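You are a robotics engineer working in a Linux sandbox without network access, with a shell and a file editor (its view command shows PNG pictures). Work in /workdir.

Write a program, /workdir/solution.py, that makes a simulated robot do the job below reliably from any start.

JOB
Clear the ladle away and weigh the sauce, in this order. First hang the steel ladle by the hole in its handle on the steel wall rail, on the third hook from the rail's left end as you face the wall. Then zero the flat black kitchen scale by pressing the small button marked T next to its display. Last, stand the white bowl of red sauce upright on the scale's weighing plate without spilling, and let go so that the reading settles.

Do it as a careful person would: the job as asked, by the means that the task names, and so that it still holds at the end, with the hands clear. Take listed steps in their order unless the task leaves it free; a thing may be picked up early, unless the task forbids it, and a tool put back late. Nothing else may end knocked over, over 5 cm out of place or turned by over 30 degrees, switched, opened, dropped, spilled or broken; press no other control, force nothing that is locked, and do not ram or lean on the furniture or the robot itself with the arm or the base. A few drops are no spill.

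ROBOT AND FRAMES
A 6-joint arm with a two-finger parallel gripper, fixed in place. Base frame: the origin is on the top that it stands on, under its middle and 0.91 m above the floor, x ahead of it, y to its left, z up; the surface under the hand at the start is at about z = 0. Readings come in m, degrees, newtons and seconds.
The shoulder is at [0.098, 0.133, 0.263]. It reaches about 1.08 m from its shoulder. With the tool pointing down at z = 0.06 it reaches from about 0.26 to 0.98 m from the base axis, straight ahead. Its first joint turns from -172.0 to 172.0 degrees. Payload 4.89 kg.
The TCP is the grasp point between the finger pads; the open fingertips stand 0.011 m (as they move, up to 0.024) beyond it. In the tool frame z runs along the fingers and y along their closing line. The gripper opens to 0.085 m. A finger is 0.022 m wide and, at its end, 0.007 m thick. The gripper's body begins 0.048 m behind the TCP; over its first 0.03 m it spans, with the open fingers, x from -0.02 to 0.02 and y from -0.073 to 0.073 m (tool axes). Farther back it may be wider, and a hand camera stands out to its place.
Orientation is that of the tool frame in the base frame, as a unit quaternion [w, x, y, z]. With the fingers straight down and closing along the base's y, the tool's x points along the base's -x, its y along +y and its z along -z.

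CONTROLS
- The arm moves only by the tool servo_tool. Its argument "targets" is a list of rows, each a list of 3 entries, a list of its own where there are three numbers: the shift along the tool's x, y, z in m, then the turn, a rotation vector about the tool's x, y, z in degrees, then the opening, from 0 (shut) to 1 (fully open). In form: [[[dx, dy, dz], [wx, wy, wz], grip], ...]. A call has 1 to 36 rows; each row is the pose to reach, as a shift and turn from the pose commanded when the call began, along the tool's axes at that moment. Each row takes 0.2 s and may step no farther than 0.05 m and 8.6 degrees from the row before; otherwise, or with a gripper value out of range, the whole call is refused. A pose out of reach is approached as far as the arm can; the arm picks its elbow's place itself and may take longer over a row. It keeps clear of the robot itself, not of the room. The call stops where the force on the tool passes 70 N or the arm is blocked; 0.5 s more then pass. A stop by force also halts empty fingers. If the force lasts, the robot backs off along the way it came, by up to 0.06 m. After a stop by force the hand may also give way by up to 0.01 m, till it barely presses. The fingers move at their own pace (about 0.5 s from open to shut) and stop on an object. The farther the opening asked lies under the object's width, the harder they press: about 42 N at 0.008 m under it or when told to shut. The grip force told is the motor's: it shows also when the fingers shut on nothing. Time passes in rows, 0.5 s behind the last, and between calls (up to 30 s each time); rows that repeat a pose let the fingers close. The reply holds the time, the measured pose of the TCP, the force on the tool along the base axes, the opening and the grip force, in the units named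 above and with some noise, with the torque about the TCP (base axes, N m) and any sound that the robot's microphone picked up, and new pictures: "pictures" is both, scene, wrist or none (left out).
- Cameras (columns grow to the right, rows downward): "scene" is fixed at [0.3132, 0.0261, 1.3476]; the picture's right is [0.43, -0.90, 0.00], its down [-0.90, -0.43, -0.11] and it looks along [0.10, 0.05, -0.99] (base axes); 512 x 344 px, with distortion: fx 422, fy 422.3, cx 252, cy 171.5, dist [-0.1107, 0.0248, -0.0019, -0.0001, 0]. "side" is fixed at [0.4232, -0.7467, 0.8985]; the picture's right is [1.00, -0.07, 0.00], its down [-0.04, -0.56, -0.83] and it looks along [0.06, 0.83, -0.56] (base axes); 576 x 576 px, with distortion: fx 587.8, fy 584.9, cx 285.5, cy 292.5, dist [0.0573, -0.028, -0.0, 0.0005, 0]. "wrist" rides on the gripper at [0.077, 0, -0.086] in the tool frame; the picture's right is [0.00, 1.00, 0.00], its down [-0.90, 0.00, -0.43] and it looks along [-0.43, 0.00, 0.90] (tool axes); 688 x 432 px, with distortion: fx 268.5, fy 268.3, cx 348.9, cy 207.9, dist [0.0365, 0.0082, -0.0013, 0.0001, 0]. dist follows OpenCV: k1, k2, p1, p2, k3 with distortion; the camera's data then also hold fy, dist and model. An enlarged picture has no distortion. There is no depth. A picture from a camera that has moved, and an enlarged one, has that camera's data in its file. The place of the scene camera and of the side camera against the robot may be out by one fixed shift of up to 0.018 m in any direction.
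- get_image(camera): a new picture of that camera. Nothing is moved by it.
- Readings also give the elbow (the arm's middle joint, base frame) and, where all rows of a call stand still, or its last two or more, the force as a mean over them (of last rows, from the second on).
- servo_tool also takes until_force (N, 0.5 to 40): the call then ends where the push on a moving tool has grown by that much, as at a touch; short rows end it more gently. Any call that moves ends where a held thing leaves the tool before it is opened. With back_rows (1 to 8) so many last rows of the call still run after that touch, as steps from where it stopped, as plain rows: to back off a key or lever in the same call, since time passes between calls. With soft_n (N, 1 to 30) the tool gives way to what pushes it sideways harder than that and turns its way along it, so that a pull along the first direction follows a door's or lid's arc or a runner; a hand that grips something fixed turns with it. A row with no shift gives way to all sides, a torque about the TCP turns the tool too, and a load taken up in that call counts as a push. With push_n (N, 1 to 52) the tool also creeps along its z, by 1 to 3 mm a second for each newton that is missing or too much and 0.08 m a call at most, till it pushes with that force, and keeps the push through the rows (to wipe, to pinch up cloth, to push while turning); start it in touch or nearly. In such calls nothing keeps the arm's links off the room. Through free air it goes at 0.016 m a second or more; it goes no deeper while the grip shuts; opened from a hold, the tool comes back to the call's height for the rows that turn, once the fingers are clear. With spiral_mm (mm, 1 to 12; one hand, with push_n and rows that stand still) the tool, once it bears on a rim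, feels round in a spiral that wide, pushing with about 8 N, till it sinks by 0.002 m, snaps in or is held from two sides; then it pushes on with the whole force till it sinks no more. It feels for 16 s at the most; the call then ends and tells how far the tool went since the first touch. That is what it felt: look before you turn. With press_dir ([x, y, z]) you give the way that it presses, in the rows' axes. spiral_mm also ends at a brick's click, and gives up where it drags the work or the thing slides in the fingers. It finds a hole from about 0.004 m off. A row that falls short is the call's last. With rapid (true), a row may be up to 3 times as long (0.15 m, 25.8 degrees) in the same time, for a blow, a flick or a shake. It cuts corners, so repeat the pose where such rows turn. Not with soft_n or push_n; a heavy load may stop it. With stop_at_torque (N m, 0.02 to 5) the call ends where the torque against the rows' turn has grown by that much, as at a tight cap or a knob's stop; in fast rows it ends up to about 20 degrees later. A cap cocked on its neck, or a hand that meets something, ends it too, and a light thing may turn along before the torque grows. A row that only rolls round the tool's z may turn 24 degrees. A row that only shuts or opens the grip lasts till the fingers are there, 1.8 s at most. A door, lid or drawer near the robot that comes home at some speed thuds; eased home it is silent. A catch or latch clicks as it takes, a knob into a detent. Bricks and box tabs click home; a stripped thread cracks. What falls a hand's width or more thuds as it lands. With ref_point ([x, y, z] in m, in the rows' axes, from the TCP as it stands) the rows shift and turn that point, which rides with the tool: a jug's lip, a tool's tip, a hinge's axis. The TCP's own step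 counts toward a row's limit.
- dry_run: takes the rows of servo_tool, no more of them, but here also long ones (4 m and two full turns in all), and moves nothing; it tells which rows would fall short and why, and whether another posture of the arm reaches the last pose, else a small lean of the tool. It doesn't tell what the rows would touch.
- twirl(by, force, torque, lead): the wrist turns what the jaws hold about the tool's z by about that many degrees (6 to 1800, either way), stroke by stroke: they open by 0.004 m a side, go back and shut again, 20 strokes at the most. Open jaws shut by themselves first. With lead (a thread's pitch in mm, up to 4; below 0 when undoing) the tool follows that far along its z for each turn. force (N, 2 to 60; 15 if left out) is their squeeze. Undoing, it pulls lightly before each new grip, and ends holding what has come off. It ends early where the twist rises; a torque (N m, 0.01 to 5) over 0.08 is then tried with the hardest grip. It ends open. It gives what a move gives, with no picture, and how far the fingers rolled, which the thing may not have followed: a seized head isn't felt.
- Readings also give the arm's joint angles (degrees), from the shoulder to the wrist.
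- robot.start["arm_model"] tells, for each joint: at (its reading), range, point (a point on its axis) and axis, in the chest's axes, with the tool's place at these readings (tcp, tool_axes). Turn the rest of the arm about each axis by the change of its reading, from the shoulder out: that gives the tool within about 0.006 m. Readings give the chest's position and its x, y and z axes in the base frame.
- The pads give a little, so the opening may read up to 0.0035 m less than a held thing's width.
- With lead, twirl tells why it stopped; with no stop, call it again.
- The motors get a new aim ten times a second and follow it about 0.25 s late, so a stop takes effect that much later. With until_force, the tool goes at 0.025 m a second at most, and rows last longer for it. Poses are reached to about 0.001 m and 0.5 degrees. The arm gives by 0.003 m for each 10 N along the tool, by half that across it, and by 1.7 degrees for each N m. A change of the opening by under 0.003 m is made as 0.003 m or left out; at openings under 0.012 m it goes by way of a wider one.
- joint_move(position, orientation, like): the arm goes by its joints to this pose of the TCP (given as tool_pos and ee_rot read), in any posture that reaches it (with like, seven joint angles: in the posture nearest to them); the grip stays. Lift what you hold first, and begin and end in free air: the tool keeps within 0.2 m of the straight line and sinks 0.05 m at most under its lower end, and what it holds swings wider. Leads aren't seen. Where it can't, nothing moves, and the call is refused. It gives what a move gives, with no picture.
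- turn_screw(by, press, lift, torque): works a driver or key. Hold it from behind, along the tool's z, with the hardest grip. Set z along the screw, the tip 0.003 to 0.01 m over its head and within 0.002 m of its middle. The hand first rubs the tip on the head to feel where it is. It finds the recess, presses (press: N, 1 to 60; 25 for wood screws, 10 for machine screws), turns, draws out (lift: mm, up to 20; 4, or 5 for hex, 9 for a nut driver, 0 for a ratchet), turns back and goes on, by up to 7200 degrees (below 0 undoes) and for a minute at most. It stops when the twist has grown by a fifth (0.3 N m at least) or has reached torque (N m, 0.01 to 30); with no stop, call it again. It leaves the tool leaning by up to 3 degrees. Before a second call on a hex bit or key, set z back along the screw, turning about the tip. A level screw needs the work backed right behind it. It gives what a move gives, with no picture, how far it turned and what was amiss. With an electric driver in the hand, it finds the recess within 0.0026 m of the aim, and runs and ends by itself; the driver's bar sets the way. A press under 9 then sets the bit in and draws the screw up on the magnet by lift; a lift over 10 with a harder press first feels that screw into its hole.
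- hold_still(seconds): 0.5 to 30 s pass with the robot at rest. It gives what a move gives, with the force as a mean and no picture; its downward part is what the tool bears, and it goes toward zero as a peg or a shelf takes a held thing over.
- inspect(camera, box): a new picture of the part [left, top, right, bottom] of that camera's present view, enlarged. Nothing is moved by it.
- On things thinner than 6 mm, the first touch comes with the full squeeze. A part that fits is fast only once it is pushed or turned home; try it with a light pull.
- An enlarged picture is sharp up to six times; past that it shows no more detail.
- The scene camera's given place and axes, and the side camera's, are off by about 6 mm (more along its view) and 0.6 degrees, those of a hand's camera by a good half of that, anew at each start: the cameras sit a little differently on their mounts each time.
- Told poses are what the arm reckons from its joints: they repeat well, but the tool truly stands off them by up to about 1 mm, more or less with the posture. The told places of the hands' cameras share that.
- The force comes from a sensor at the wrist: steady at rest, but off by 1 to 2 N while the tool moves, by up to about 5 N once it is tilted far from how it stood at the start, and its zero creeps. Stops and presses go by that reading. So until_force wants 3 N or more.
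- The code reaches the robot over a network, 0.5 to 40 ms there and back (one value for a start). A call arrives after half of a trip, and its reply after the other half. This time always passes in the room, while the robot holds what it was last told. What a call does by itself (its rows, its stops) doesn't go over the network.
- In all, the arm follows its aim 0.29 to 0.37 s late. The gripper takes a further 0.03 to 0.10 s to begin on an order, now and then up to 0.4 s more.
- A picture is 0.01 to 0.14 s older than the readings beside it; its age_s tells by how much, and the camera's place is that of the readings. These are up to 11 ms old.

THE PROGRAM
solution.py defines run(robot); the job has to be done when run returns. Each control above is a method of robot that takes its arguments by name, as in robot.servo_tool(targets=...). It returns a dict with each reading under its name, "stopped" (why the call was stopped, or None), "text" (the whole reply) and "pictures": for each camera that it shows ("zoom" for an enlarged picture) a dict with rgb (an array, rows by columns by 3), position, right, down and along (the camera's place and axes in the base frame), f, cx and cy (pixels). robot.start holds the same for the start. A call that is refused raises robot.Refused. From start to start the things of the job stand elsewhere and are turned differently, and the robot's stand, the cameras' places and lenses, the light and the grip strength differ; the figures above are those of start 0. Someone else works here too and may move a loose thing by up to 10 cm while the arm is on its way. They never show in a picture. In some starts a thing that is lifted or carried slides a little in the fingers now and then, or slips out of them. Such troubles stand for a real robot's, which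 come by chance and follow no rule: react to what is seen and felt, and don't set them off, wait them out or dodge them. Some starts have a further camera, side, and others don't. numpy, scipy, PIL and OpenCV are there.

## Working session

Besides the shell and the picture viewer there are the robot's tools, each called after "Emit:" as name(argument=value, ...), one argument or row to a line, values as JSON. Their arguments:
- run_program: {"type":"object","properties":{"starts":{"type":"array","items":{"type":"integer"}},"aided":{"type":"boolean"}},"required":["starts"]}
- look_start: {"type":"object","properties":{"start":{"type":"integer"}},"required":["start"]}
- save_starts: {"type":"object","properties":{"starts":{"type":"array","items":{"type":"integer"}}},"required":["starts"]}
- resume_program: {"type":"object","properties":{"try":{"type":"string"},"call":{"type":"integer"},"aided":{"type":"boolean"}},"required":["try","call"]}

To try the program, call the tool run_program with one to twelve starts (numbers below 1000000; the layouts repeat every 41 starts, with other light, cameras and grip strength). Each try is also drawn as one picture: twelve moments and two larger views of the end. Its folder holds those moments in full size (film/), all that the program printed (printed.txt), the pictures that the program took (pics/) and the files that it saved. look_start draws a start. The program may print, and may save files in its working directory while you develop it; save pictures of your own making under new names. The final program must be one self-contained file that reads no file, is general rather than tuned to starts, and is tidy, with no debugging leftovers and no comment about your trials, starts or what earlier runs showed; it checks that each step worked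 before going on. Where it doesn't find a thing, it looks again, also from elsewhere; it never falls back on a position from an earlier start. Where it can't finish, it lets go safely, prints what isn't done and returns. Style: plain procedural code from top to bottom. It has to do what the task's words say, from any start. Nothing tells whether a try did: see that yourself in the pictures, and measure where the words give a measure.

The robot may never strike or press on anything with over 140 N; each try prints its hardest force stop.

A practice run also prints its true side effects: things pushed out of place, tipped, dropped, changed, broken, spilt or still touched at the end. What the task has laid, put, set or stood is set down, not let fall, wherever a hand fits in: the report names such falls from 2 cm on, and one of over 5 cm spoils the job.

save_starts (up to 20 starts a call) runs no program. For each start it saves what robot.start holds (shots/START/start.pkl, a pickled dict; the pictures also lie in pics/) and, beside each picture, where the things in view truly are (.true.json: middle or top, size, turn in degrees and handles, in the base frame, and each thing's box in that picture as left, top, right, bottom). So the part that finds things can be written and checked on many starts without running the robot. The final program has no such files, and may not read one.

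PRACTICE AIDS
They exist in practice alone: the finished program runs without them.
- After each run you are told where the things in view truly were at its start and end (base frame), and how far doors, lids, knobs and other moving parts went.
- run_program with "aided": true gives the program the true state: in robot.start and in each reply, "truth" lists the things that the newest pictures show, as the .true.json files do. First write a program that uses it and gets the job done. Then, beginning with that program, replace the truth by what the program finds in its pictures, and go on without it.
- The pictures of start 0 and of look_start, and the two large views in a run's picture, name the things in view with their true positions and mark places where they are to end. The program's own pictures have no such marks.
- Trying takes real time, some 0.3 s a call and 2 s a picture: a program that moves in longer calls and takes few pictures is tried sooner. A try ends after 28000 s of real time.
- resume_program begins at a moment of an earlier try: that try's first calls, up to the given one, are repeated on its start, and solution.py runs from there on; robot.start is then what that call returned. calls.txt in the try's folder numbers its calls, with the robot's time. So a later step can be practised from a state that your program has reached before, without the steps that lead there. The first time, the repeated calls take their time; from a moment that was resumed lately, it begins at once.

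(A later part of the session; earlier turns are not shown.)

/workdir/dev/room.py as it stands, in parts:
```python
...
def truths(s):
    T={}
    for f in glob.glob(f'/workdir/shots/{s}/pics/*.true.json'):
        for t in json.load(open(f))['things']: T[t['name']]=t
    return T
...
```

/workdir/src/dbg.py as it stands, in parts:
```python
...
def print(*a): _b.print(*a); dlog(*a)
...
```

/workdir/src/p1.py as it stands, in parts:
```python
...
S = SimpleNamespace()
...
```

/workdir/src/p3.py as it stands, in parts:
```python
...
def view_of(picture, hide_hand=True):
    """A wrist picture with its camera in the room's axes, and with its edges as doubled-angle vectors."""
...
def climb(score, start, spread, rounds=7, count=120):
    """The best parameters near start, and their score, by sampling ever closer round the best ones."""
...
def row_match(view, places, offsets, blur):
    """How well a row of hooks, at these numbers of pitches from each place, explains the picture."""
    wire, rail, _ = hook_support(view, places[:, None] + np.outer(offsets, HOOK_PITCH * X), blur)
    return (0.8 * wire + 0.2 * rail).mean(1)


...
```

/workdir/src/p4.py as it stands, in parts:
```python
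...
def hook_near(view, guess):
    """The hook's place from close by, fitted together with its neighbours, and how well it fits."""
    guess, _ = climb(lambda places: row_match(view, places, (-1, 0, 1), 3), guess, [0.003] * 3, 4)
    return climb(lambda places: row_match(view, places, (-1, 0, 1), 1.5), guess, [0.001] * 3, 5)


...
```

```bash
cd /workdir; cat dev/v.py; cat dev/t20.py; for s in 102 144 146 106; do echo == $s; grep "^ladle\|^grip\|^curl\|left the tool\|^hang room\|^hook" runs/037_start$s/log.txt | cut -c1-150; done
```

```text
import sys,pickle,cv2,numpy as np,glob,json,os
from PIL import Image
np.set_printoptions(precision=4,suppress=True,linewidth=200)
def lv(f):
    d=pickle.load(open(f,'rb')); d['pic']['rgb']=cv2.imdecode(d['pic']['rgb'],1); return d
def tile(ims,cols,out='/workdir/dev/a.png',w=None,labels=None):
    ims=[np.ascontiguousarray(i) for i in ims]
    if w: ims=[cv2.resize(i,(w,int(i.shape[0]*w/i.shape[1])),interpolation=cv2.INTER_AREA) for i in ims]
    H=max(i.shape[0] for i in ims);W=max(i.shape[1] for i in ims)
    M=np.zeros((H*((len(ims)+cols-1)//cols),W*cols,3),np.uint8)
    for k,i in enumerate(ims):
        if labels: cv2.putText(i,str(labels[k]),(3,13),0,0.45,(0,255,0))
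        M[(k//cols)*H:(k//cols)*H+i.shape[0],(k%cols)*W:(k%cols)*W+i.shape[1]]=i
    Image.fromarray(M).save(out)
if __name__=='__main__':
    cols=int(sys.argv[1]); fs=sys.argv[2:]
    tile([lv(f)['pic']['rgb'] for f in fs],cols,w=min(688,1400//cols),labels=[f[-22:-4] for f in fs])
from h import *
def dlog(*a): pass
def restore(f):
    d=pickle.load(open(f,'rb')); vars(S).update(d['S']); S.reply=d['r']; return d
if __name__=='__main__':
    d=restore('/workdir/runs/020_start46/v16.pkl')
    plate, lift = np.append(S.scale[:2], SCALE_TOP), CARRY_HEIGHT * Z
    touch = ('counter', 'scale', 'bowl', 'over the bowl')
    for deg in range(0,360,45):
        out=heading(deg)
        for side in (1,-1):
            R = frame(-Z - 0.306 * out, side * np.cross(Z, out))
            reach = (RIM_RADIUS - 0.003) * out + (RIM_HEIGHT - 0.002) * Z
            p=S.bowl+reach; g=plate+reach
            load = [((S.bowl + 0.04 * Z - p) @ R, RIM_RADIUS)]
            print(deg,side,room_at(p,R,touch,BOWL_OPENING),room_at(g,R,touch,BOWL_OPENING),room_along(p+lift,R,g+lift,R,touch,0.012,load))
def why(q,touch=(),opening=None,load=None):
    q=np.atleast_2d(q)
    if np.isnan(q).any(): return 'unreachable'
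    opening = S.reply['width'] if opening is None else opening
    centres, radii, parts = spheres(q, opening, S.load if load is None else load)
    outer = np.isin(parts, ('wrist', 'hand', 'finger', 'load'))
    res=[]
    g=np.where(parts != 'shoulder', stand_distance(centres) - radii + 0.03 * ~outer, 1); res.append((g.min(),'stand',parts[g.min(0).argmin()]))
    for name, box in keep_out().items():
        exempt = np.isin(parts, ('finger', 'load', 'hand' if name in ('ladle', 'bowl') else '')) & (name in touch)
        exempt |= (parts != 'load') & (name == 'over the bowl')
        exempt |= np.isin(parts, ('shoulder', 'upper arm')) & (name == 'bottles')
        g=np.where(exempt, 1, box_distance(centres, *box) - radii); res.append((g.min(),name,parts[g.min(0).argmin()]))
    res.append((clearance(q,touch,opening,load).min()+1e-9,'self',''))
    a=min(res); return '%.3f %s/%s'%a
if __name__=='__main__':
    for deg in range(0,360,45):
        out=heading(deg)
        for side in (1,-1):
            R = frame(-Z - 0.306 * out, side * np.cross(Z, out))
            reach = (RIM_RADIUS - 0.003) * out + (RIM_HEIGHT - 0.002) * Z
            p=S.bowl+reach; g=plate+reach
            load = [((S.bowl + 0.04 * Z - p) @ R, RIM_RADIUS)]
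            print(deg,side,why(inverse(g,R),touch,BOWL_OPENING),'|',why(inverse(*line(p+lift,R,g+lift,R,0.015)),touch,0.012,load),inverse(g,R).round())
== 102
ladle [ 0.4927  0.1742 17.9143  2.3424] 0.6389940217532488
grip room False 0.04698318339073697 1 0
ladle [ 0.4885  0.1694 15.7494 62.0904] 0.5611620438063056
grip room True 0.046977207932098794 1 0
curl [ 0.0543  0.0139 -0.0013 18.5754 12.3917] 0.5697734008080008 [ 0.0303 -0.1714 -0.4527]
hang room 0.017103940234847088 1 0
  servo t=61 [0.446 0.208 0.233] [ -8  -4   0 132 119  58   8] w 0.0 F [0.1, -0.2, 0.5] stopped in row 9: the held thing left the tool; the commanded 
ladle [  0.3952   0.2701  -4.6878 -83.6712] 0.42039402285520566
ladle [  0.3953   0.2702  -5.1003 -90.6325] 0.5297953377764357
grip room True 0.019955888456308107 1 3
  servo t=84 [0.394 0.27  0.078] [ 22  18   0 138 160  92  27] w 0.0 F [-0.1, -0.5, 0.2] stopped in row 7: the held thing left the tool; the commanded
ladle [  0.3906   0.2693   7.6362 -93.6007] 0.5598913287179539
grip room True 0.01846152830675926 1 3
  servo t=101 [0.39  0.268 0.077] [ 22  17   0 139 161  91  14] w 0.0 F [0.3, -0.6, 0.2] stopped in row 7: the held thing left the tool; the commanded
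ladle [  0.3783   0.2672  15.329  -82.8068] 0.5174726887947352
grip room True 0.012980576973281116 1 3
  servo t=118 [0.378 0.266 0.068] [ 22  18   0 141 165  91   6] w 0.0 F [0.4, -0.2, 0.0] stopped in row 6: the held thing left the tool; the commanded
ladle [  0.3778   0.2664  27.167  -83.2563] 0.5370361635265147
grip room True 0.017259530120544347 1 0
curl [ 0.0546 -0.0138  0.0003 17.3388 12.5815] 0.6219603720793083 [-0.0662 -0.1103 -0.4546]
hang room 0.006375011266017472 1 4
hang room 0.006375011266017472 1 4
hook [ 0.0003 -0.0002  0.0005] 0.3945097361215135
curl [ 0.0565 -0.0139 -0.0011 19.0259 12.5504] 0.594532790548415 [-0.0003 -0.046   0.0292]
hook [-0.      0.0002  0.0004] 0.37329991421164044
curl [ 0.0567 -0.0135 -0.0007 18.0006 11.8524] 0.6409814985352564 [0.0006 0.     0.027 ]
hook [ 0.     -0.0002  0.    ] 0.21788986806486144
curl [ 0.0572 -0.014  -0.001  16.9899 12.7341] 0.5029557199102526 [-0.0001  0.0002  0.0046]
== 144
ladle [   0.4151    0.0995 -170.7834    1.9422] 0.5589171091914679
grip room False 0.03350283856184129 1 0
ladle [   0.4193    0.0965 -169.1254  -65.0541] 0.5675688160756145
grip room True 0.046977207932032014 1 0
curl [ 0.0528 -0.0127  0.0006 20.1046 11.6889] 0.502930856737714 [ 0.0684 -0.1666 -0.4555]
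  servo t=55 [0.424 0.097 0.13 ] [ -2  11   0 127 118  95 167] w 0.0 F [-1.2, -0.8, -1.4] stopped in row 5: the held thing left the tool; the commande
ladle [   0.4197    0.14   -161.0413   61.0716] 0.6247716848394694
ladle [   0.4187    0.1391 -162.0611   63.4155] 0.59674882223482
grip room True 0.046661722594018656 1 0
  servo t=77 [0.423 0.141 0.079] [  5  19   0 127 127  95 167] w 0.0 F [-1.1, -0.6, -1.8] stopped in row 7: the held thing left the tool; the commande
ladle [   0.4274    0.1424 -172.2103   89.0811] 0.5096229130544634
grip room True 0.03246545645396259 -1 1
curl [ 0.0537  0.0143  0.005   9.9018 12.1552] 0.5869037846330803 [ 0.0813 -0.1498 -0.4539]
  servo t=106 [0.43  0.143 0.129] [  3  34   0  99 -58 -91  -6] w 0.0 F [-1.2, -1.1, -1.0] stopped in row 5: the held thing left the tool; the command
ladle [  0.4417   0.1098 177.079   38.7639] 0.4797329200851161
ladle [  0.442    0.1102 177.0145  39.0886] 0.5169867408025872
grip room True 0.02470054866777452 -1 1
curl [ 0.0544  0.0152  0.005   8.2242 13.2386] 0.5939512746262201 [ 0.0943 -0.1944 -0.454 ]
hang room 0.01619053149801559 1 0
hang room 0.01619053149801559 1 0
hook [ 0.0001 -0.0005 -0.0001] 0.36447478510104125
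curl [ 0.0535  0.0136  0.0012 16.9484 12.7693] 0.5081023010533979 [-0.0017 -0.0485  0.0264]
hook [ 0.0003 -0.0001 -0.0005] 0.361258997333628
curl [ 0.0536  0.0133 -0.0001 17.1361 12.0047] 0.5558696535676593 [-0.0007 -0.0016  0.027 ]
hook [ 0.0004 -0.0001 -0.0012] 0.21063227891043024
curl [ 0.0531  0.0134 -0.004  20.1401 12.277 ] 0.45119193007249314 [ 0.0002 -0.0042  0.0072]
== 146
ladle [  0.5969   0.0122 -92.5513   6.5465] 0.6053960934901582
grip room False 0.012914559444358209 1 7
  servo t=43 [0.483 0.063 0.085] [  5  26   0 119 124 116  66] w 0.0 F [0.2, -0.8, 0.3] stopped in row 8: the held thing left the tool; the commanded 
ladle [  0.4917   0.0404 -76.8983  58.3256] 0.6053717966408394
grip room True 0.04697720793205255 1 0
  servo t=61 [0.49  0.046 0.079] [ -1  22   0 135 162 110  75] w 0.0 F [0.3, -0.7, -1.1] stopped in row 7: the held thing left the tool; the commanded
ladle [  0.5226   0.0547 -79.5039 -46.1353] 0.5936955738562734
ladle [  0.5235   0.0551 -79.3852 -38.7722] 0.5575412927909497
grip room True 0.04586570875473647 1 0
  servo t=83 [0.522 0.06  0.079] [  1  24   0 129 157 110  79] w 0.0 F [-0.3, -1.4, 0.0] stopped in row 7: the held thing left the tool; the commanded
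ladle [  0.4871   0.0515 -79.0796  56.8071] 0.5787875291613395
ladle [  0.4888   0.0514 -79.9581  54.5465] 0.5965617336759054
grip room True 0.04697720793204847 1 0
curl [ 0.0541  0.0138 -0.0017 19.202  12.7687] 0.6268089289099494 [ 0.1454 -0.2301 -0.4555]
hang room 0.017043136725214198 1 0
  servo t=119 [0.389 0.199 0.393] [-35 -20   0 130  41  26  22] w 0.0 F [-0.8, 2.0, -1.1] stopped in row 13: the held thing left the tool; the command
ladle [ 0.4605  0.1757 79.6774  8.3057] 0.25084450116568063
ladle far [  0.4663   0.2496 -90.3212 -77.6642] 0.45278861833782985
ladle [  0.4673   0.2444 -89.088  -60.1863] 0.5329494968663265
grip room True 0.031562637545684856 1 3
curl [ 0.0549 -0.0134  0.0115  2.2553 12.0627] 0.718099143584732 [ 0.1053 -0.0407 -0.4553]
hang room 0.013238669286565904 1 0
hang room 0.013238669286565904 1 0
hook [ 0.0016 -0.0005 -0.0013] 0.4362860384416091
curl [ 0.0536 -0.0135  0.0073  5.9187 12.0332] 0.5223781661448159 [-0.0021 -0.0493  0.027 ]
hook [ 0.0003  0.0002 -0.0017] 0.32277596857426516
curl [ 0.053  -0.0142  0.0093  5.0965 13.2347] 0.6124777014593691 [-0.0003  0.0024  0.0265]
hook [ 0.0008  0.0003 -0.0017] 0.2081541966798214
curl [ 0.0539 -0.0139  0.0075  7.8614 12.7742] 0.5474956362166521 [ 0.0005 -0.0017  0.004 ]
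== 106
ladle [ 0.4177  0.2413 -6.1174  5.029 ] 0.6336591002610916
grip room False 0.041566926158348325 1 0
ladle [ 0.4125  0.1955 -1.2842 51.3195] 0.6084783204841901
grip room True 0.039045712959932796 1 0
curl [ 0.0514  0.0152 -0.0041 22.8184 13.5561] 0.4625547276125053 [-0.0411 -0.1272 -0.4508]
hang room 0.01614333560255134 1 0
hang room 0.01614333560255134 1 0
  servo t=69 [0.397 0.249 0.491] [-20 -26   0 117  59  27  40] w 0.0 F [3.1, 2.2, -0.2] stopped in row 1: the held thing left the tool; the commanded 
ladle [  0.3558   0.3205 -89.7881 -51.5897] 0.5423054459403263
ladle [   0.3577    0.3241  -87.7284 -161.4459] 0.5460321562043972
grip room False 0.015711330770138962 1 15
  servo t=114 [0.358 0.322 0.08 ] [ 21  18   0 141 164  76 -70] w 0.0 F [0.8, 1.7, -1.2] stopped in row 5: the held thing left the tool; the commanded
ladle [  0.3572   0.3274 -83.3504 -18.9405] 0.4762315870394665
ladle [  0.3594   0.3289 -79.6543  22.2024] 0.5216795791839199
grip room False 0.0213640360737163 1 15
ladle [  0.334    0.1999 -82.3064  64.8952] 0.5509288360718431
ladle [  0.3342   0.2003 -82.7069  60.3669] 0.5340390771456244
grip room True 0.02696102434875125 1 3
curl [ 0.0553  0.014   0.0097  4.275  12.5193] 0.5914361293957527 [-0.0583 -0.0818 -0.4536]
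hang room 0.020582207168910984 1 -4
hang room 0.020582207168910984 1 -4
hook [-0.0002 -0.0005  0.0001] 0.39688131009697475
curl [ 0.0507  0.0141 -0.0024 20.2333 12.7533] 0.5488458368944589 [ 0.0007 -0.0567  0.0241]
hang room 0.016423645061205434 1 0
hook [-0.      0.0002  0.0004] 0.383100332693129
curl [ 0.0515  0.0141 -0.0036 21.5966 12.6324] 0.5380129436771931 [ 0.0003 -0.046   0.0275]
hook [-0.     -0.0002  0.    ] 0.35618368824356295
curl [ 0.0511  0.0139 -0.004  20.0229 12.8559] 0.5128014067366189 [-0.0003 -0.0002  0.0274]
hook [ 0.     -0.0002 -0.001 ] 0.30959443268350934
curl [ 0.0524  0.0137 -0.0059 22.9064 12.6741] 0.42190092093830034 [-0.0009 -0.0022  0.0094]
hook [ 0.0001 -0.0001 -0.001 ] 0.29971610618001043
curl [ 0.0516  0.0142 -0.0045 21.5094 13.3825] 0.4164678969744343 [ 0.0002 -0.0006  0.0079]
```

```bash
cd /workdir; sed -n 190,284p src/p3.py; cd dev; python v.py 2 ../runs/037_start149/v02.pkl ../runs/037_start149/v07.pkl ../runs/037_start149/v08.pkl ../runs/037_start149/v09.pkl
```

```text
    """For hooks at an array of places: the support for each, that for its piece of rail, and its share in sight."""
    wire, seen = rod_support(view, places[..., None, :] + HOOK_WIRE[0], HOOK_WIRE[1], 0.00175, blur)
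    rail, _ = rod_support(view, places[..., None, :] + RAIL + np.outer([-0.04, -0.02, 0.02, 0.04], X), X, 0.006, blur)
    return wire.mean(-1), rail.mean(-1), seen.mean(-1)


def row_match(view, places, offsets, blur):
    """How well a row of hooks, at these numbers of pitches from each place, explains the picture."""
    wire, rail, _ = hook_support(view, places[:, None] + np.outer(offsets, HOOK_PITCH * X), blur)
    return (0.8 * wire + 0.2 * rail).mean(1)


def third_hook_in(view):
    """The third hook from the rail's left end, or None if the picture does not show that end and the hooks."""
    offsets = np.arange(-2, 3)
    grid = np.mgrid[-0.05:0.05:0.004, -0.085:-0.03:0.01, -0.1:0.02:0.005].reshape(3, -1).T
    grid += [view.position[0], S.wall, view.position[2]]
    guesses = grid[np.argsort(-row_match(view, grid, offsets, 1.5))[:40:8]]
    place, _ = max([climb(lambda places: row_match(view, places, offsets, 0.7), guess, (0.003, 0.008, 0.004))
                    for guess in guesses], key=lambda fit: fit[1])
    row = place + np.outer(np.arange(-5, 6), HOOK_PITCH * X)
    wire, rail, seen = hook_support(view, row, 0.7)
    row, present = row[seen > 0.9], (wire + rail)[seen > 0.9] - 0.4
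    first = int(np.argmin(np.append(0, np.cumsum(present))))
    if not 1 <= first <= len(row) - 3 or present[first - 1] > -0.1 or present[first:first + 3].min() < 0.1:
        return None
    return row[first + 2]


# ---------------------------------------------------------------- the bowl and the scale

RIM_RADIUS, RIM_HEIGHT, SAUCE_RADIUS, SAUCE_HEIGHT = 0.0745, 0.067, 0.0525, 0.026
# The scale's parts, from the middle of its weighing plate.
SCALE_TOP = 0.018
SCALE_BODY, DISPLAY, BUTTON = (-0.084, -0.127, 0.084, 0.091), (-0.03, -0.117, 0.03, -0.093), np.array([0.055, -0.104, 0.003])


def bowl_match(view, feet, blur):
    """How well a bowl with its foot at each of these places explains the picture."""
    def colour(image, radius, height):
        return sample(image, project(view, feet[:, None] + circle(radius, 16, height * Z)[0])).mean(1)

    def edge(radius, height):
        points, tangents = circle(radius, 48, height * Z)
        return support(view, feet[:, None] + points, tangents, blur).mean(1)

    white = colour(view.not_wood, 0.068, RIM_HEIGHT) - colour(view.sauce, 0.068, RIM_HEIGHT)
    return (0.5 * edge(RIM_RADIUS, RIM_HEIGHT) + 0.2 * edge(SAUCE_RADIUS, SAUCE_HEIGHT)
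            + 0.3 * np.minimum(colour(view.sauce, 0.025, SAUCE_HEIGHT), white))


def fit_bowl(view, guess, height):
    """The place of the bowl's foot at this height, and how well it fits."""
    def score(blur):
        return lambda places: bowl_match(view, np.insert(places, 2, height, 1), blur)

    place, _ = climb(score(3), guess[:2], (0.008, 0.008), 3)
    place, match = climb(score(1.5), place, (0.002, 0.002), 3)
    return np.append(place, height), match


def bowl_in(view, low, high):
    """The best place between two corners for the bowl's foot, on the counter or the scale, and how well it fits."""
    grid = counter_grid(low, high, 0.008)
    rough = bowl_match(view, grid.reshape(-1, 3), 3).reshape(grid.shape[:2])
    foot, match = max([fit_bowl(view, guess, 0) for guess in peaks(rough, grid, 3, 5)],
                      key=lambda fit: fit[1], default=(np.zeros(3), 0))
    if S.scale is not None and flat_distance(foot[:2], S.scale[:2]) < 0.1:
        return fit_bowl(view, foot, SCALE_TOP)
    return foot, match


def scale_match(view, places, blur):
    """How well a scale at each row of x, y and heading explains the picture."""
    p, R = np.insert(places[:, :2], 2, SCALE_TOP, 1), turn(Z, places[:, 2])
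    parts = (rectangle(*SCALE_BODY, 12), 0.5), (rectangle(*DISPLAY, 6), 0.35), (circle(0.008, 12, BUTTON), 0.15)
    return sum(weight * support(view, *placed(outline, p, R), blur).mean(1) for outline, weight in parts)


def fit_scale(view, guess):
    guess, _ = climb(lambda places: scale_match(view, places, 3), guess, (0.008, 0.008, 5), 4)
    return climb(lambda places: scale_match(view, places, 0.7), guess, (0.002, 0.002, 1), 5)


def scale_in(view, low, high):
    """The best x, y and heading for the scale between two corners, and how well it fits."""
    grid = counter_grid(low, high, 0.01, SCALE_TOP)
    sides = np.vstack([rectangle(-0.07, -0.095, 0.07, 0.095, 5)[0], rectangle(-0.1, -0.125, 0.1, 0.125, 5)[0]])
    yaws = np.arange(0, 180, 15)
    rough = np.array([sample(view.dull, project(view, grid[:, :, None] + sides @ turn(Z, yaw).T))
                      @ np.repeat([1, -1], 20) for yaw in yaws])
    headed = np.dstack([grid[..., :2], yaws[rough.argmax(0)]])
    fits = [fit_scale(view, np.append((x, y) + 0.018 * heading(yaw + flip + 90)[:2], yaw + flip))
            for x, y, yaw in peaks(rough.max(0), headed, 3, 9) for flip in (0, -180)]
    return max(fits, key=lambda fit: fit[1], default=(None, 0))
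```

View /workdir/dev/a.png

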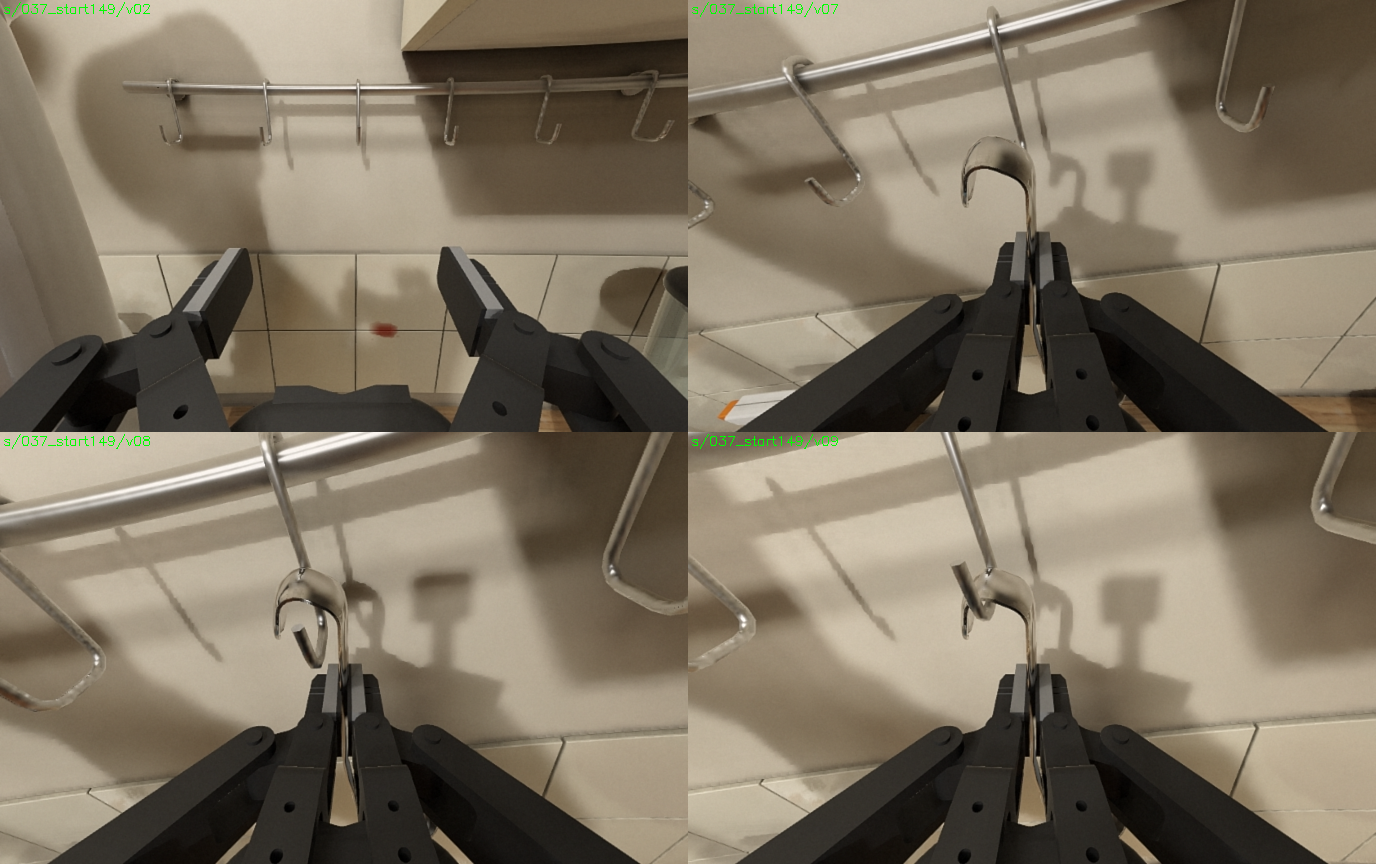

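```bash
cd /workdir; cat src/p4.py; cat dev/h.py
```

```text
# ---------------------------------------------------------------- the ladle's shape

# The ladle's own axes: x from the handle's curled end to the cup, z up when it lies level,
# and the origin where the handle is held. The handle is a strip: x, z and half its width.
STRIP = np.array([(-44.5, -12.7, 6), (-49.3, -10.7, 8), (-54.3, -8.5, 9), (-57.2, -7, 9), (-58.8, -5.3, 9),
                  (-59.7, -3.2, 9), (-59.5, -0.9, 9), (-58.3, 1.7, 9), (-56.2, 4.6, 9), (-54, 7.1, 9), (-51.8, 8.8, 9),
                  (-49.7, 9.4, 9), (-47.2, 9.4, 9), (-43.6, 8.6, 9), (-25.6, 4.9, 8.7), (0, -0.2, 7.6), (30, -6.2, 6.4),
                  (57, -11, 5.6), (81, -13.3, 5.2), (101, -14.8, 5)]) / 1000
STRIP_HALF_THICKNESS = 0.0015
# The underside of the curl, which bears on the hook.
CURL = np.array([-0.0585, 0, -0.001])
CUP, CUP_AXIS = np.array([0.1105, 0, 0.015]), np.array([0.972, 0, -0.235])
CUP_WALL = np.array([(0, 28.3), (8, 26.8), (16, 24.5), (20, 22), (23, 17.5), (25.5, 10), (26.5, 1)]) / 1000


def strip_line(across, count, part=slice(None)):
    """Points and tangents along the handle, at a share of its half width from the middle."""
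    x, z, half = STRIP[part].T
    return curve(np.column_stack([x, across * half, z]), count)


def strip_outline(eye, count, part=slice(None)):
    """Both sides of the handle's silhouette, for rows of camera places in the ladle's axes."""
    edge, tangents = strip_line(1, count, part)
    middle, wide = edge * (1, 0, 1), edge * Y
    thick = STRIP_HALF_THICKNESS * np.cross(tangents, Y)
    outward = np.cross(tangents, eye[:, None] - middle)
    shares = unit(np.stack([np.sum(outward * wide, -1), np.sum(outward * thick, -1)], -1))
    offset = shares[..., :1] * wide + shares[..., 1:] * thick
    return np.hstack([middle + offset, middle - offset]), np.vstack([tangents, tangents])


def cup_ring(depth, radius, degrees):
    angle = np.radians(degrees)[..., None]
    return CUP + depth * CUP_AXIS + radius * (np.cos(angle) * Y + np.sin(angle) * np.cross(CUP_AXIS, Y))


def cup_outline(eye):
    """The cup's rim and silhouette, for rows of camera places in the ladle's axes."""
    sight = unit(eye - CUP)[:, None]
    degrees = np.arange(0, 360, 22.5)
    rim = cup_ring(0, CUP_WALL[0, 1], degrees), cup_ring(0, 1, degrees + 90) - CUP
    wall, slope = curve(CUP_WALL, 9)
    along, sideways = sight @ CUP_AXIS, sight @ Y + 1j * (sight @ np.cross(CUP_AXIS, Y))
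    grazing = np.arccos(np.clip(slope[:, 1] * along / (slope[:, 0] * np.abs(sideways) + 1e-9), -1, 1))
    degrees = np.degrees(np.angle(sideways) + np.hstack([grazing, -grazing]))
    wall, slope = np.tile(wall, (2, 1)), np.tile(slope, (2, 1))
    normals = cup_ring(-slope[:, 1:], slope[:, :1], degrees) - CUP
    edge = cup_ring(wall[:, :1], wall[:, 1:], degrees), unit(np.cross(normals, sight))
    return [np.hstack([np.broadcast_to(a, (len(eye),) + a.shape), b]) for a, b in zip(rim, edge)]


def lying(places):
    """The ladle's origin and axes on the counter, for rows of x, y, heading and roll."""
    x, y, yaw, roll = np.atleast_2d(places).T
    ends = [np.vstack([strip_line(side, 12, slice(14))[0] for side in (-1, 1)]),
            np.vstack([cup_ring(depth, radius, np.arange(0, 360, 15)) for depth, radius in CUP_WALL[:4]])]
    rolls, pitch = np.arange(-180, 181, 5), np.zeros(73)
    for _ in range(3):
        upward = (turn(Y, pitch) @ turn(X, rolls))[:, 2]
        curl_foot, cup_foot = [(upward @ end.T).min(1) for end in ends]
        pitch += np.degrees((cup_foot - curl_foot) / 0.16)
    height, pitch = [np.interp(roll, rolls, values, period=360) for values in (0.001 - curl_foot, pitch)]
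    return np.column_stack([x, y, height]), turn(Z, yaw) @ turn(Y, pitch) @ turn(X, roll)


def held(grips, side):
    """The ladle's origin and axes in the tool's axes, with the pads on the handle's faces.

    Each row holds the curl's place, the ladle's pivot between the pads and its lean out of their plane.
    The curl lies towards `side` of the tool's y.
    """
    grips = np.atleast_2d(grips)
    R = turn(Y, grips[:, 3]) @ np.column_stack([-X, -side * Z, -side * Y]) @ turn(Y, -grips[:, 4])
    return grips[:, :3] - R @ CURL, R


# ---------------------------------------------------------------- finding the ladle

def outline_match(view, p, R, blur):
    """How well the picture's edges follow the whole ladle, for rows of poses."""
    eye = np.einsum('ni,nij->nj', view.position - p, R)
    return (0.55 * support(view, *placed(strip_outline(eye, 34), p, R), blur).mean(1)
            + 0.45 * support(view, *placed(cup_outline(eye), p, R), blur).mean(1))


def open_counter(points):
    """How far points are from the counter's ends and from the things that stand on it."""
    things = [box for name, box in keep_out().items() if name in ('wall', 'blender', 'mixer', 'bowl', 'scale')]
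    return np.min([box_distance(points, *box) for box in things]
                  + [stand_distance(points), points[..., 0] - 0.05, points[..., 1] - S.wall + COUNTER_DEPTH], 0)


def lying_match(view, places, blur):
    """How well a ladle at each of these places on the counter explains the picture."""
    p, R = lying(places)
    inside = np.vstack([strip_line(0, 16)[0], cup_ring(0.01, 0.014, np.arange(0, 360, 45))])
    inside = placed((inside, inside), p, R)[0]
    yaw, roll = places[:, 2:3], places[:, 3]
    around = np.hstack([inside[:, 2:13:2] + 0.028 * heading(yaw + 90), inside[:, 2:13:2] + 0.028 * heading(yaw - 90),
                        inside[:, 16:].mean(1, keepdims=True) + 0.046 * heading(yaw + np.arange(-120, 121, 48))])
    colour = sample(view.steel, project(view, inside)).mean(1) - sample(view.dull, project(view, around)).mean(1)
    crowded = np.mean(open_counter(inside[:, 2::3] * (1, 1, 0.3)) < 0.004, 1)
    return 0.8 * outline_match(view, p, R, blur) + 0.2 * colour - 0.25 * crowded + 0.015 * (np.cos(np.radians(roll)) - 1)


def cup_spots(view):
    """Spots on the open counter where edges run in all directions, as they do round the cup and in its reflections."""
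    grid = counter_grid(*counter_corners(), 0.003, 0.028)
    sight = (grid - view.position) / (0.028 - view.position[2])
    in_the_open = np.min([open_counter(grid + rise * sight) for rise in (-0.013, 0.032, 0.065)], 0) > 0.004
    edges = sample(view.edges[0.7], project(view, grid)) * in_the_open[..., None]
    busy = cv2.GaussianBlur(np.linalg.norm(edges, axis=2), (0, 0), 5) - np.linalg.norm(cv2.GaussianBlur(edges, (0, 0), 5), axis=2)
    return peaks(busy, grid, 10, 9)


def ladle_in(view, expected=None):
    """The ladle's x, y, heading and roll that fit the picture best, and how well they fit."""
    def score(blur):
        return lambda places: lying_match(view, places, blur)

    rolls = 0, -45, 45, -90, 90, -130, 130, 180
    turned = combinations(0, 0, np.arange(0, 360, 3.0), rolls)
    turned[:, :2] = -(lying(turned)[1] @ (CUP + 0.008 * CUP_AXIS))[:, :2]
    guesses = []
    for cup in cup_spots(view):
        places = turned + [cup[0], cup[1], 0, 0]
        scores = lying_match(view, places, 3).reshape(-1, len(rolls))
        guesses.append((scores.max(), places.reshape(-1, len(rolls), 4)[scores.argmax(0), range(len(rolls))]))
    guesses = [place for _, places in sorted(guesses, key=lambda guess: -guess[0])[:4] for place in places]
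    guesses += [] if expected is None else [np.append(expected[:3], roll) for roll in rolls]
    rough = sorted([climb(score(3), guess, (0.01, 0.01, 4, 8), 4) for guess in guesses], key=lambda fit: -fit[1])
    fine = [climb(score(0.7), place, (0.003, 0.003, 1.5, 8)) for place, _ in rough[:10]]
    place, match = max(fine, key=lambda fit: fit[1], default=(np.zeros(4), 0))
    return np.append(place[:2], (place[2:] + 180) % 360 - 180), match


def without_hook_tip(view):
    """A copy of the view that ignores the hook's tip, which may stand in front of the curl."""
    tip = S.hook + HOOK_WIRE[0][:7]
    width = int(0.006 * view.focus[0] / np.linalg.norm(tip[0] - view.position)) + 4
    keep = cv2.polylines(np.ones_like(view.free), [np.int32(project(view, tip))], False, 0, width)
    edges = {blur: edge * keep[..., None] for blur, edge in view.edges.items()}
    return SimpleNamespace(**{**vars(view), 'free': view.free * keep, 'edges': edges})


def curl_in(view, side):
    """The grip, as `held` takes it, that fits the curl in the picture best, and how well it fits."""
    tool, axes = pose()
    view = without_hook_tip(view)
    dark = np.clip(cv2.morphologyEx(view.light, cv2.MORPH_BLACKHAT, np.ones((9, 9))) / 0.4, 0, 1) * view.free
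    near, middle = strip_line(side, 40, slice(15)), strip_line(0, 150)

    def score(grips, blur):
        p, R = held(grips, side)
        strip = placed(middle, p, R)[0]
        _, across, depth = strip[np.arange(len(p)), np.abs(strip[..., 0]).argmin(1)].T
        unlikely = (across / 0.012) ** 2 + ((depth - 0.012) / 0.05) ** 2 + ((grips[:, 4] - 11) / 25) ** 2
        p, R = tool + p @ axes.T, axes @ R
        eye = np.einsum('ni,nij->nj', view.position - p, R)
        edge = placed(near, p, R)
        return (0.35 * support(view, *edge, max(blur, 1.5)).mean(1)
                + 0.35 * sample(cv2.GaussianBlur(dark, (0, 0), blur), project(view, edge[0])).mean(1)
                + 0.3 * support(view, *placed(strip_outline(eye, 24, slice(15)), p, R), blur).mean(1) - unlikely)

    grid = np.mgrid[0.025:0.08:0.0015, 0:1, -0.03:0.035:0.004, -25:56:10, 11:12].reshape(5, -1).T
    grid[:, 1] = 0.012 * side
    guesses = grid[np.argsort(-score(grid, 3))[:15:3]]
    return max([climb(lambda grips: score(grips, 0.7), guess, (0.002, 0.001, 0.003, 6, 2), 10) for guess in guesses],
               key=lambda fit: fit[1])


def hook_near(view, guess):
    """The hook's place from close by, fitted together with its neighbours, and how well it fits."""
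    guess, _ = climb(lambda places: row_match(view, places, (-1, 0, 1), 3), guess, [0.003] * 3, 4)
    return climb(lambda places: row_match(view, places, (-1, 0, 1), 1.5), guess, [0.001] * 3, 5)


def hanging_match(view, hook):
    """How well a ladle that hangs from this hook, either way round, explains the picture."""
    def score(swings, blur):
        R = turn(Z, swings[:, 0]) @ turn(X, swings[:, 1]) @ turn(Y, 90 + swings[:, 2])
        return outline_match(view, hook + swings[:, 3:] - R @ CURL, R, blur)

    fits = []
    for facing in (0, 180):
        swing, _ = climb(lambda swings: score(swings, 3), (facing, 0, 5, 0, 0, 0.002), (10, 4, 4, 0.001, 0.001, 0.001))
        fits.append(climb(lambda swings: score(swings, 0.7), swing, (4, 1, 1, 0.001, 0.001, 0.001)))
    return max(fits, key=lambda fit: fit[1])
"""offline harness: loads the program's parts and saved pictures"""
import sys,time; sys.path.insert(0,'/workdir/dev')
from v import *
import pickle
for _f in ('p1','p2','p3','p4','p5'):
    if os.path.exists(f'/workdir/src/{_f}.py'): exec(compile(open(f'/workdir/src/{_f}.py').read(),_f,'exec'),globals())
from room import truths
S.random=np.random.default_rng(0); S.wrist=1
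def setup(n):
    T=truths(n%41); S.axes=turn(Z,T['kitchen scale pan']['yaw']); S.hook=np.array(T['third utensil rail hook']['top'])@S.axes; S.wall=S.hook[1]+0.061; S.loose={}; S.wood=None; S.scale=None; S.camera_shift=np.zeros(3); S.load=[]
    return T
_cal={}
def get(f,cal=True):
    """view, truth(dict in room axes), raw"""
    n=int(f.split('start')[1].split('/')[0]); d=pickle.load(open(f,'rb'))
    if d['pic']['rgb'].ndim<3: d['pic']['rgb']=cv2.imdecode(d['pic']['rgb'],1)
    T=setup(n); S.reply=d['r']
    if 'S' in d and 'truth' in d and d['truth'] is None: S.axes=d['S']['axes']
    T=dict(T); T.update({t['name']:t for t in (d.get('truth') or [])})
    S.camera_shift=np.zeros(3)
    if 'S' in d and 'camera_shift' in d['S']: S.camera_shift=d['S']['camera_shift']
    elif cal:
        key=os.path.dirname(f)
        if key not in _cal:
            ref=[k for k in (key+'/v01.pkl',f'/workdir/shots/{n}/start.pkl') if os.path.exists(k)][0]
            e=pickle.load(open(ref,'rb'))
            if 'pic' in e: pic=e['pic']; pic['rgb']=cv2.imdecode(pic['rgb'],1); S.reply=e['r']
            else: pic=e['pictures']['wrist']; S.reply=e
            _cal[key]=camera_shift_in(view_of(pic,False))[0]; S.reply=d['r']
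        S.camera_shift=_cal[key]
    return view_of(d['pic']),T,d
def tr(T,name,key='centre'): return np.array(T[name][key]).reshape(-1)[:3]@S.axes
def yaw_of(T,name): return T[name]['yaw']-np.degrees(np.arctan2(S.axes[1,0],S.axes[0,0]))
def draw(view,pts,im=None,col=(0,255,0),k=1):
    im=cv2.resize(view.rgb.astype(np.uint8),None,fx=k,fy=k,interpolation=cv2.INTER_CUBIC) if im is None else im
    for u,v in (project(view,pts.reshape(-1,3))+0.5)*k-0.5:
        if abs(u)<5000 and abs(v)<5000: cv2.circle(im,(int(round(u)),int(round(v))),0 if k<2 else 1,col,-1)
    return im
def crop(im,view,P,half,k=1):
    u,v=(project(view,P)*k).astype(int); im=cv2.copyMakeBorder(im,600*k,600*k,600*k,600*k,0); u=np.clip(u,0,688*k)+600*k; v=np.clip(v,0,432*k)+600*k
    return im[v-half*k:v+half*k,u-half*k:u+half*k]
def files(who=None,pat='runs/01[67]_start*/v*.pkl'): return sorted(glob.glob('/workdir/'+pat))

def mark_steel(v,f=None):
    global picture
    if f is not None:
        picture=lambda: view0
        view0=get(os.path.dirname(f)+'/v03.pkl')[0]; counter_picture()
    picture=lambda: v
    return counter_picture()
```

```bash
cd /workdir/dev; cat > t50.py <<'E'
from t20 import *
import re
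fs=[]
for d in sorted(glob.glob('/workdir/runs/0[23][0-9]_start*')):
    if int(d.split('/')[-1][:3])<26 or not os.path.exists(d+'/log.txt'): continue
    L=open(d+'/log.txt').read().split('\n')
    prev=None
    for l in L:
        m=re.match(r'  pic (\d+) (.*)',l)
        if m:
            if 'bring_to_hook' in m[2] and 'bring_to_hook' not in (prev or ''): fs.append(d+'/v%02d.pkl'%int(m[1]))
            prev=m[2]
print(len(fs))
pickle.dump(fs,open('hookfs.pkl','wb'))
for f in fs:
    if not os.path.exists(f): continue
    d=lv(f); vars(S).update(d['S']); S.reply=d['r']
    n=int(f.split('start')[1].split('/')[0]); T=truths(n%41); t=np.array(T['third utensil rail hook']['top'])@S.axes
    view=view_of(d['pic'])
    h,m=hook_near(view,S.hook)
    g=np.mgrid[-6:6.1:1,-6:6.1:1.5,-7:7.1:1].reshape(3,-1).T/1000+S.hook
    sc=row_match(view,g,(-1,0,1),1.5)
    h2,m2=climb(lambda places: row_match(view, places, (-1, 0, 1), 0.7), g[sc.argmax()], [0.0007] * 3, 5)
    print(f[14:-4], 'far',((S.hook-t)*1000).round(1),'near',((h-t)*1000).round(1),round(m,2),'grid',((g[sc.argmax()]-t)*1000).round(1),round(sc.max(),2),((h2-t)*1000).round(1),round(m2,2))
E
OMP_NUM_THREADS=1 python t50.py
```

```text
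51
026_start27/v07 far [-0.9  0.2  3.3] near [0.1 0.5 1.8] 0.43 grid [0.1 0.2 1.3] 0.42 [0.1 0.6 1.8] 0.51
026_start27/v22 far [0.2 0.3 2. ] near [0.1 0.6 2. ] 0.38 grid [0.2 0.3 2. ] 0.38 [0.2 0.6 2. ] 0.44
026_start3/v07 far [-0.8  0.5 -0.4] near [-0.2 -0.5  0.2] 0.44 grid [ 0.2 -1.   0.6] 0.42 [-0.2 -0.4  0.2] 0.52
026_start3/v22 far [-0.2 -0.4  0. ] near [-0.1 -0.3  0.1] 0.42 grid [-0.2 -0.4  0. ] 0.41 [-0.1 -0.2  0.1] 0.47
026_start3/v27 far [-0.1 -0.4  0.1] near [-0.4 -0.5  0.2] 0.39 grid [-0.1 -0.4  0.1] 0.38 [-0.4 -0.5  0.3] 0.46
026_start33/v07 far [-0.4 -0.7  1.4] near [ 0.1 -0.9  1.6] 0.41 grid [-0.4 -0.7  1.4] 0.39 [ 0.1 -0.7  1.6] 0.46
026_start33/v24 far [ 0.2 -1.   1.1] near [ 0.1 -1.   0.9] 0.35 grid [ 0.2 -1.   1.1] 0.35 [ 0.  -0.9  0.9] 0.39
026_start4/v07 far [-1.7  2.5  2.9] near [-1.8 -0.5  1.7] 0.42 grid [-1.7 -0.5  1.9] 0.42 [-1.7 -0.4  2.1] 0.47
026_start4/v24 far [-1.8 -0.3  2.1] near [-1.9 -0.4  2. ] 0.38 grid [-1.8 -0.3  2.1] 0.38 [-2.  -0.3  2. ] 0.42
026_start5/v08 far [-0.1 -0.3  0.5] near [ 0.3 -0.4  1.1] 0.43 grid [-0.1 -0.3  0.5] 0.41 [ 0.2 -0.4  1. ] 0.49
026_start5/v23 far [ 0.4 -0.4  1.3] near [ 0.2 -0.4  1. ] 0.38 grid [ 0.4 -0.4  1.3] 0.38 [ 0.2 -0.4  1. ] 0.43
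027_start10/v08 far [-1.5  0.4  1.7] near [-0.9 -0.3  0.9] 0.47 grid [-0.5 -1.1  0.7] 0.45 [-0.9 -0.1  1. ] 0.54
027_start10/v23 far [-1.  -0.4  0.9] near [-0.7 -0.5  0.8] 0.38 grid [-1.  -0.4  0.9] 0.38 [-0.8 -0.3  0.7] 0.43
027_start11/v07 far [-1.3  0.4  0.7] near [-0.9  0.4  0.8] 0.45 grid [-1.3  0.4  0.7] 0.43 [-0.9  0.4  1.1] 0.5
027_start11/v22 far [-0.9  0.5  1.1] near [-0.6  0.5  0.7] 0.39 grid [-0.9  0.5  1.1] 0.38 [-0.5  0.5  0.7] 0.44
027_start13/v07 far [ 1.2 -0.3  1.7] near [ 0.4 -0.3  1.7] 0.44 grid [ 0.2 -0.3  1.7] 0.43 [ 0.4 -0.1  1.6] 0.52
027_start13/v22 far [ 0.5 -0.3  1.6] near [ 0.4 -0.2  1.6] 0.39 grid [ 0.5 -0.3  1.6] 0.39 [ 0.4 -0.1  1.5] 0.47
027_start6/v07 far [ 0.5 -0.7  4. ] near [ 0.6 -0.9  2.6] 0.44 grid [ 0.5 -0.7  3. ] 0.43 [ 0.7 -0.8  2.7] 0.5
027_start6/v22 far [ 0.4 -1.1  0.3] near [ 0.6 -0.9  0.1] 0.36 grid [ 0.4 -1.1  0.3] 0.36 [ 0.6 -0.8  0.3] 0.4
027_start8/v07 far [0.2 0.8 0.4] near [ 0.6 -0.4  1.1] 0.42 grid [0.2 0.8 1.4] 0.4 [ 0.6 -0.3  1.3] 0.48
027_start8/v22 far [ 0.7 -0.2  1.8] near [ 0.9 -0.1  1.4] 0.35 grid [ 0.7 -0.2  0.8] 0.35 [ 0.9 -0.1  1.3] 0.41
028_start14/v13 far [ 1.4 -0.8  3.1] near [ 1.4 -0.9 -0.3] 0.37 grid [ 1.4 -0.8  0.1] 0.37 [ 1.3 -0.8 -0.2] 0.43
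028_start14/v19 far [ 1.4 -0.9 -0.3] near [0.8 0.4 2.3] 0.44 grid [0.4 0.6 1.7] 0.43 [0.8 0.1 1.7] 0.51
028_start14/v33 far [ 0.9 -0.9  2.2] near [ 0.4 -1.   1.8] 0.37 grid [-0.1 -0.9  1.2] 0.36 [ 0.5 -0.9  1.9] 0.42
028_start14/v36 far [ 0.4 -1.   1.8] near [ 0.7 -1.1  1.7] 0.36 grid [ 0.4 -1.   1.8] 0.35 [ 0.8 -1.   1.8] 0.41
028_start15/v07 far [0.6 0.1 0.1] near [0.5 0.7 0.7] 0.4 grid [0.6 0.1 1.1] 0.39 [0.4 0.7 0.9] 0.47
028_start15/v15 far [0.7 0.5 0.2] near [ 0.4 -0.2  0.3] 0.36 grid [ 0.7 -1.   0.2] 0.34 [ 0.3 -0.1  0.2] 0.41
028_start16/v07 far [-0.3 -0.2 -0.2] near [-0.4  0.6  1.3] 0.44 grid [-0.3  1.3  0.8] 0.43 [-0.4  0.6  1.5] 0.52
028_start16/v22 far [-0.2 -0.3  1.6] near [-0.  -0.4 -0.3] 0.44 grid [-0.2 -0.3 -0.4] 0.43 [ 0.  -0.3 -0.3] 0.5
028_start16/v48 far [ 0.1 -0.4 -0.3] near [-0.1 -0.3  1.3] 0.41 grid [ 0.1 -0.4 -0.3] 0.4 [-0.1 -0.2  1.4] 0.48
031_start25/v18 far [ 0.8 -0.2  0.2] near [0.5 0.4 1. ] 0.45 grid [ 0.8 -0.2  1.2] 0.44 [0.6 0.4 1.3] 0.51
032_start26/v07 far [-1.3  0.3  0. ] near [-0.  -0.   0.7] 0.36 grid [-0.3  0.3  1. ] 0.34 [-0.1  0.   0.7] 0.42
032_start28/v07 far [-2.9  0.   0.7] near [ 0.1 -0.7 -0.5] 0.38 grid [ 0.1  0.  -0.3] 0.37 [ 0.1 -0.6 -0.6] 0.44
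032_start34/v10 far [-1.3 -0.3 -0.4] near [-0.  -0.1  0.7] 0.37 grid [-0.3 -0.3  0.6] 0.36 [-0.  -0.1  0.7] 0.41
032_start36/v07 far [-1.5  0.6 -1.1] near [-0.4 -0.1 -0.2] 0.42 grid [-0.5  0.6 -0.1] 0.41 [-0.4 -0.  -0.2] 0.49
032_start66/v07 far [-0.1 -0.3  1.5] near [ 0.2 -0.2  1.4] 0.41 grid [-0.1 -0.3  1.5] 0.4 [ 0.3 -0.3  1.8] 0.47
032_start72/v07 far [ 0.3 -0.8 -0.1] near [ 0.5 -0.7  1.9] 0.36 grid [ 0.3 -0.8  1.9] 0.35 [ 0.6 -0.7  2.1] 0.41
032_start9/v10 far [ 0.5 -0.2  0.9] near [-0.2 -0.3  1. ] 0.4 grid [-0.5 -0.2  0.9] 0.39 [-0.1 -0.3  1. ] 0.45
032_start9/v16 far [-0.2 -0.2  1. ] near [-0.1 -0.   0.4] 0.44 grid [-0.2 -0.2 -0. ] 0.43 [-0.   0.1  0.8] 0.49
036_start25/v13 far [ 0.8 -0.2  0.2] near [0.6 0.4 0.8] 0.43 grid [ 0.8 -0.2  1.2] 0.42 [0.6 0.4 0.5] 0.49
037_start102/v13 far [-0.3  0.2  0.3] near [-0.1  0.1  1. ] 0.4 grid [-0.3  0.2  1.3] 0.39 [-0.   0.1  1.3] 0.48
037_start104/v07 far [-0.9  0.3  0.6] near [-0.5 -0.2  0.2] 0.4 grid [-0.9  0.3 -0.4] 0.38 [-0.5 -0.3  0.1] 0.46
037_start106/v14 far [-0.8 -0.1  1.2] near [-1.  -0.5  1.2] 0.4 grid [-0.8 -0.1  1.2] 0.39 [-1.  -0.4  1.4] 0.46
037_start137/v07 far [-1.6 -0.3  1.6] near [ 0.  -0.8  1.2] 0.38 grid [ 0.4 -0.3  1.6] 0.36 [ 0.  -0.7  1.3] 0.42
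037_start142/v07 far [-0.1 -0.2  1.4] near [-0.3 -0.3  0.5] 0.4 grid [-0.1 -0.2  0.4] 0.39 [-0.2 -0.3  0.4] 0.45
037_start144/v14 far [-0.5  0.5  1.6] near [-0.5  0.1  1.5] 0.36 grid [-0.5  0.5  1.6] 0.36 [-0.5  0.2  1.6] 0.42
037_start146/v15 far [-2.8  0.3  2.6] near [-1.2 -0.3  1.2] 0.44 grid [-0.8  0.3  1.6] 0.42 [-1.3 -0.1  1.4] 0.49
037_start149/v07 far [-1.9 -0.6  2.1] near [-0.3 -0.3 -3.3] 0.36 grid [ 0.1 -0.6 -2.9] 0.34 [-0.3 -0.4 -3.4] 0.42
037_start149/v25 far [-0.2 -0.4 -3.3] near [-0.9 -0.4  1.2] 0.38 grid [-1.2 -0.4  0.7] 0.37 [-1.  -0.5  0.7] 0.44
037_start150/v07 far [-1.3  0.2  2.3] near [-0.  -0.1  1. ] 0.44 grid [-0.3  0.2  1.3] 0.43 [0.  0.  2.1] 0.51
037_start22/v07 far [-1.5  0.2  1.5] near [-1.  -0.4  0.9] 0.41 grid [-1.5  0.2  0.5] 0.38 [-0.9 -0.4  0.8] 0.46
```

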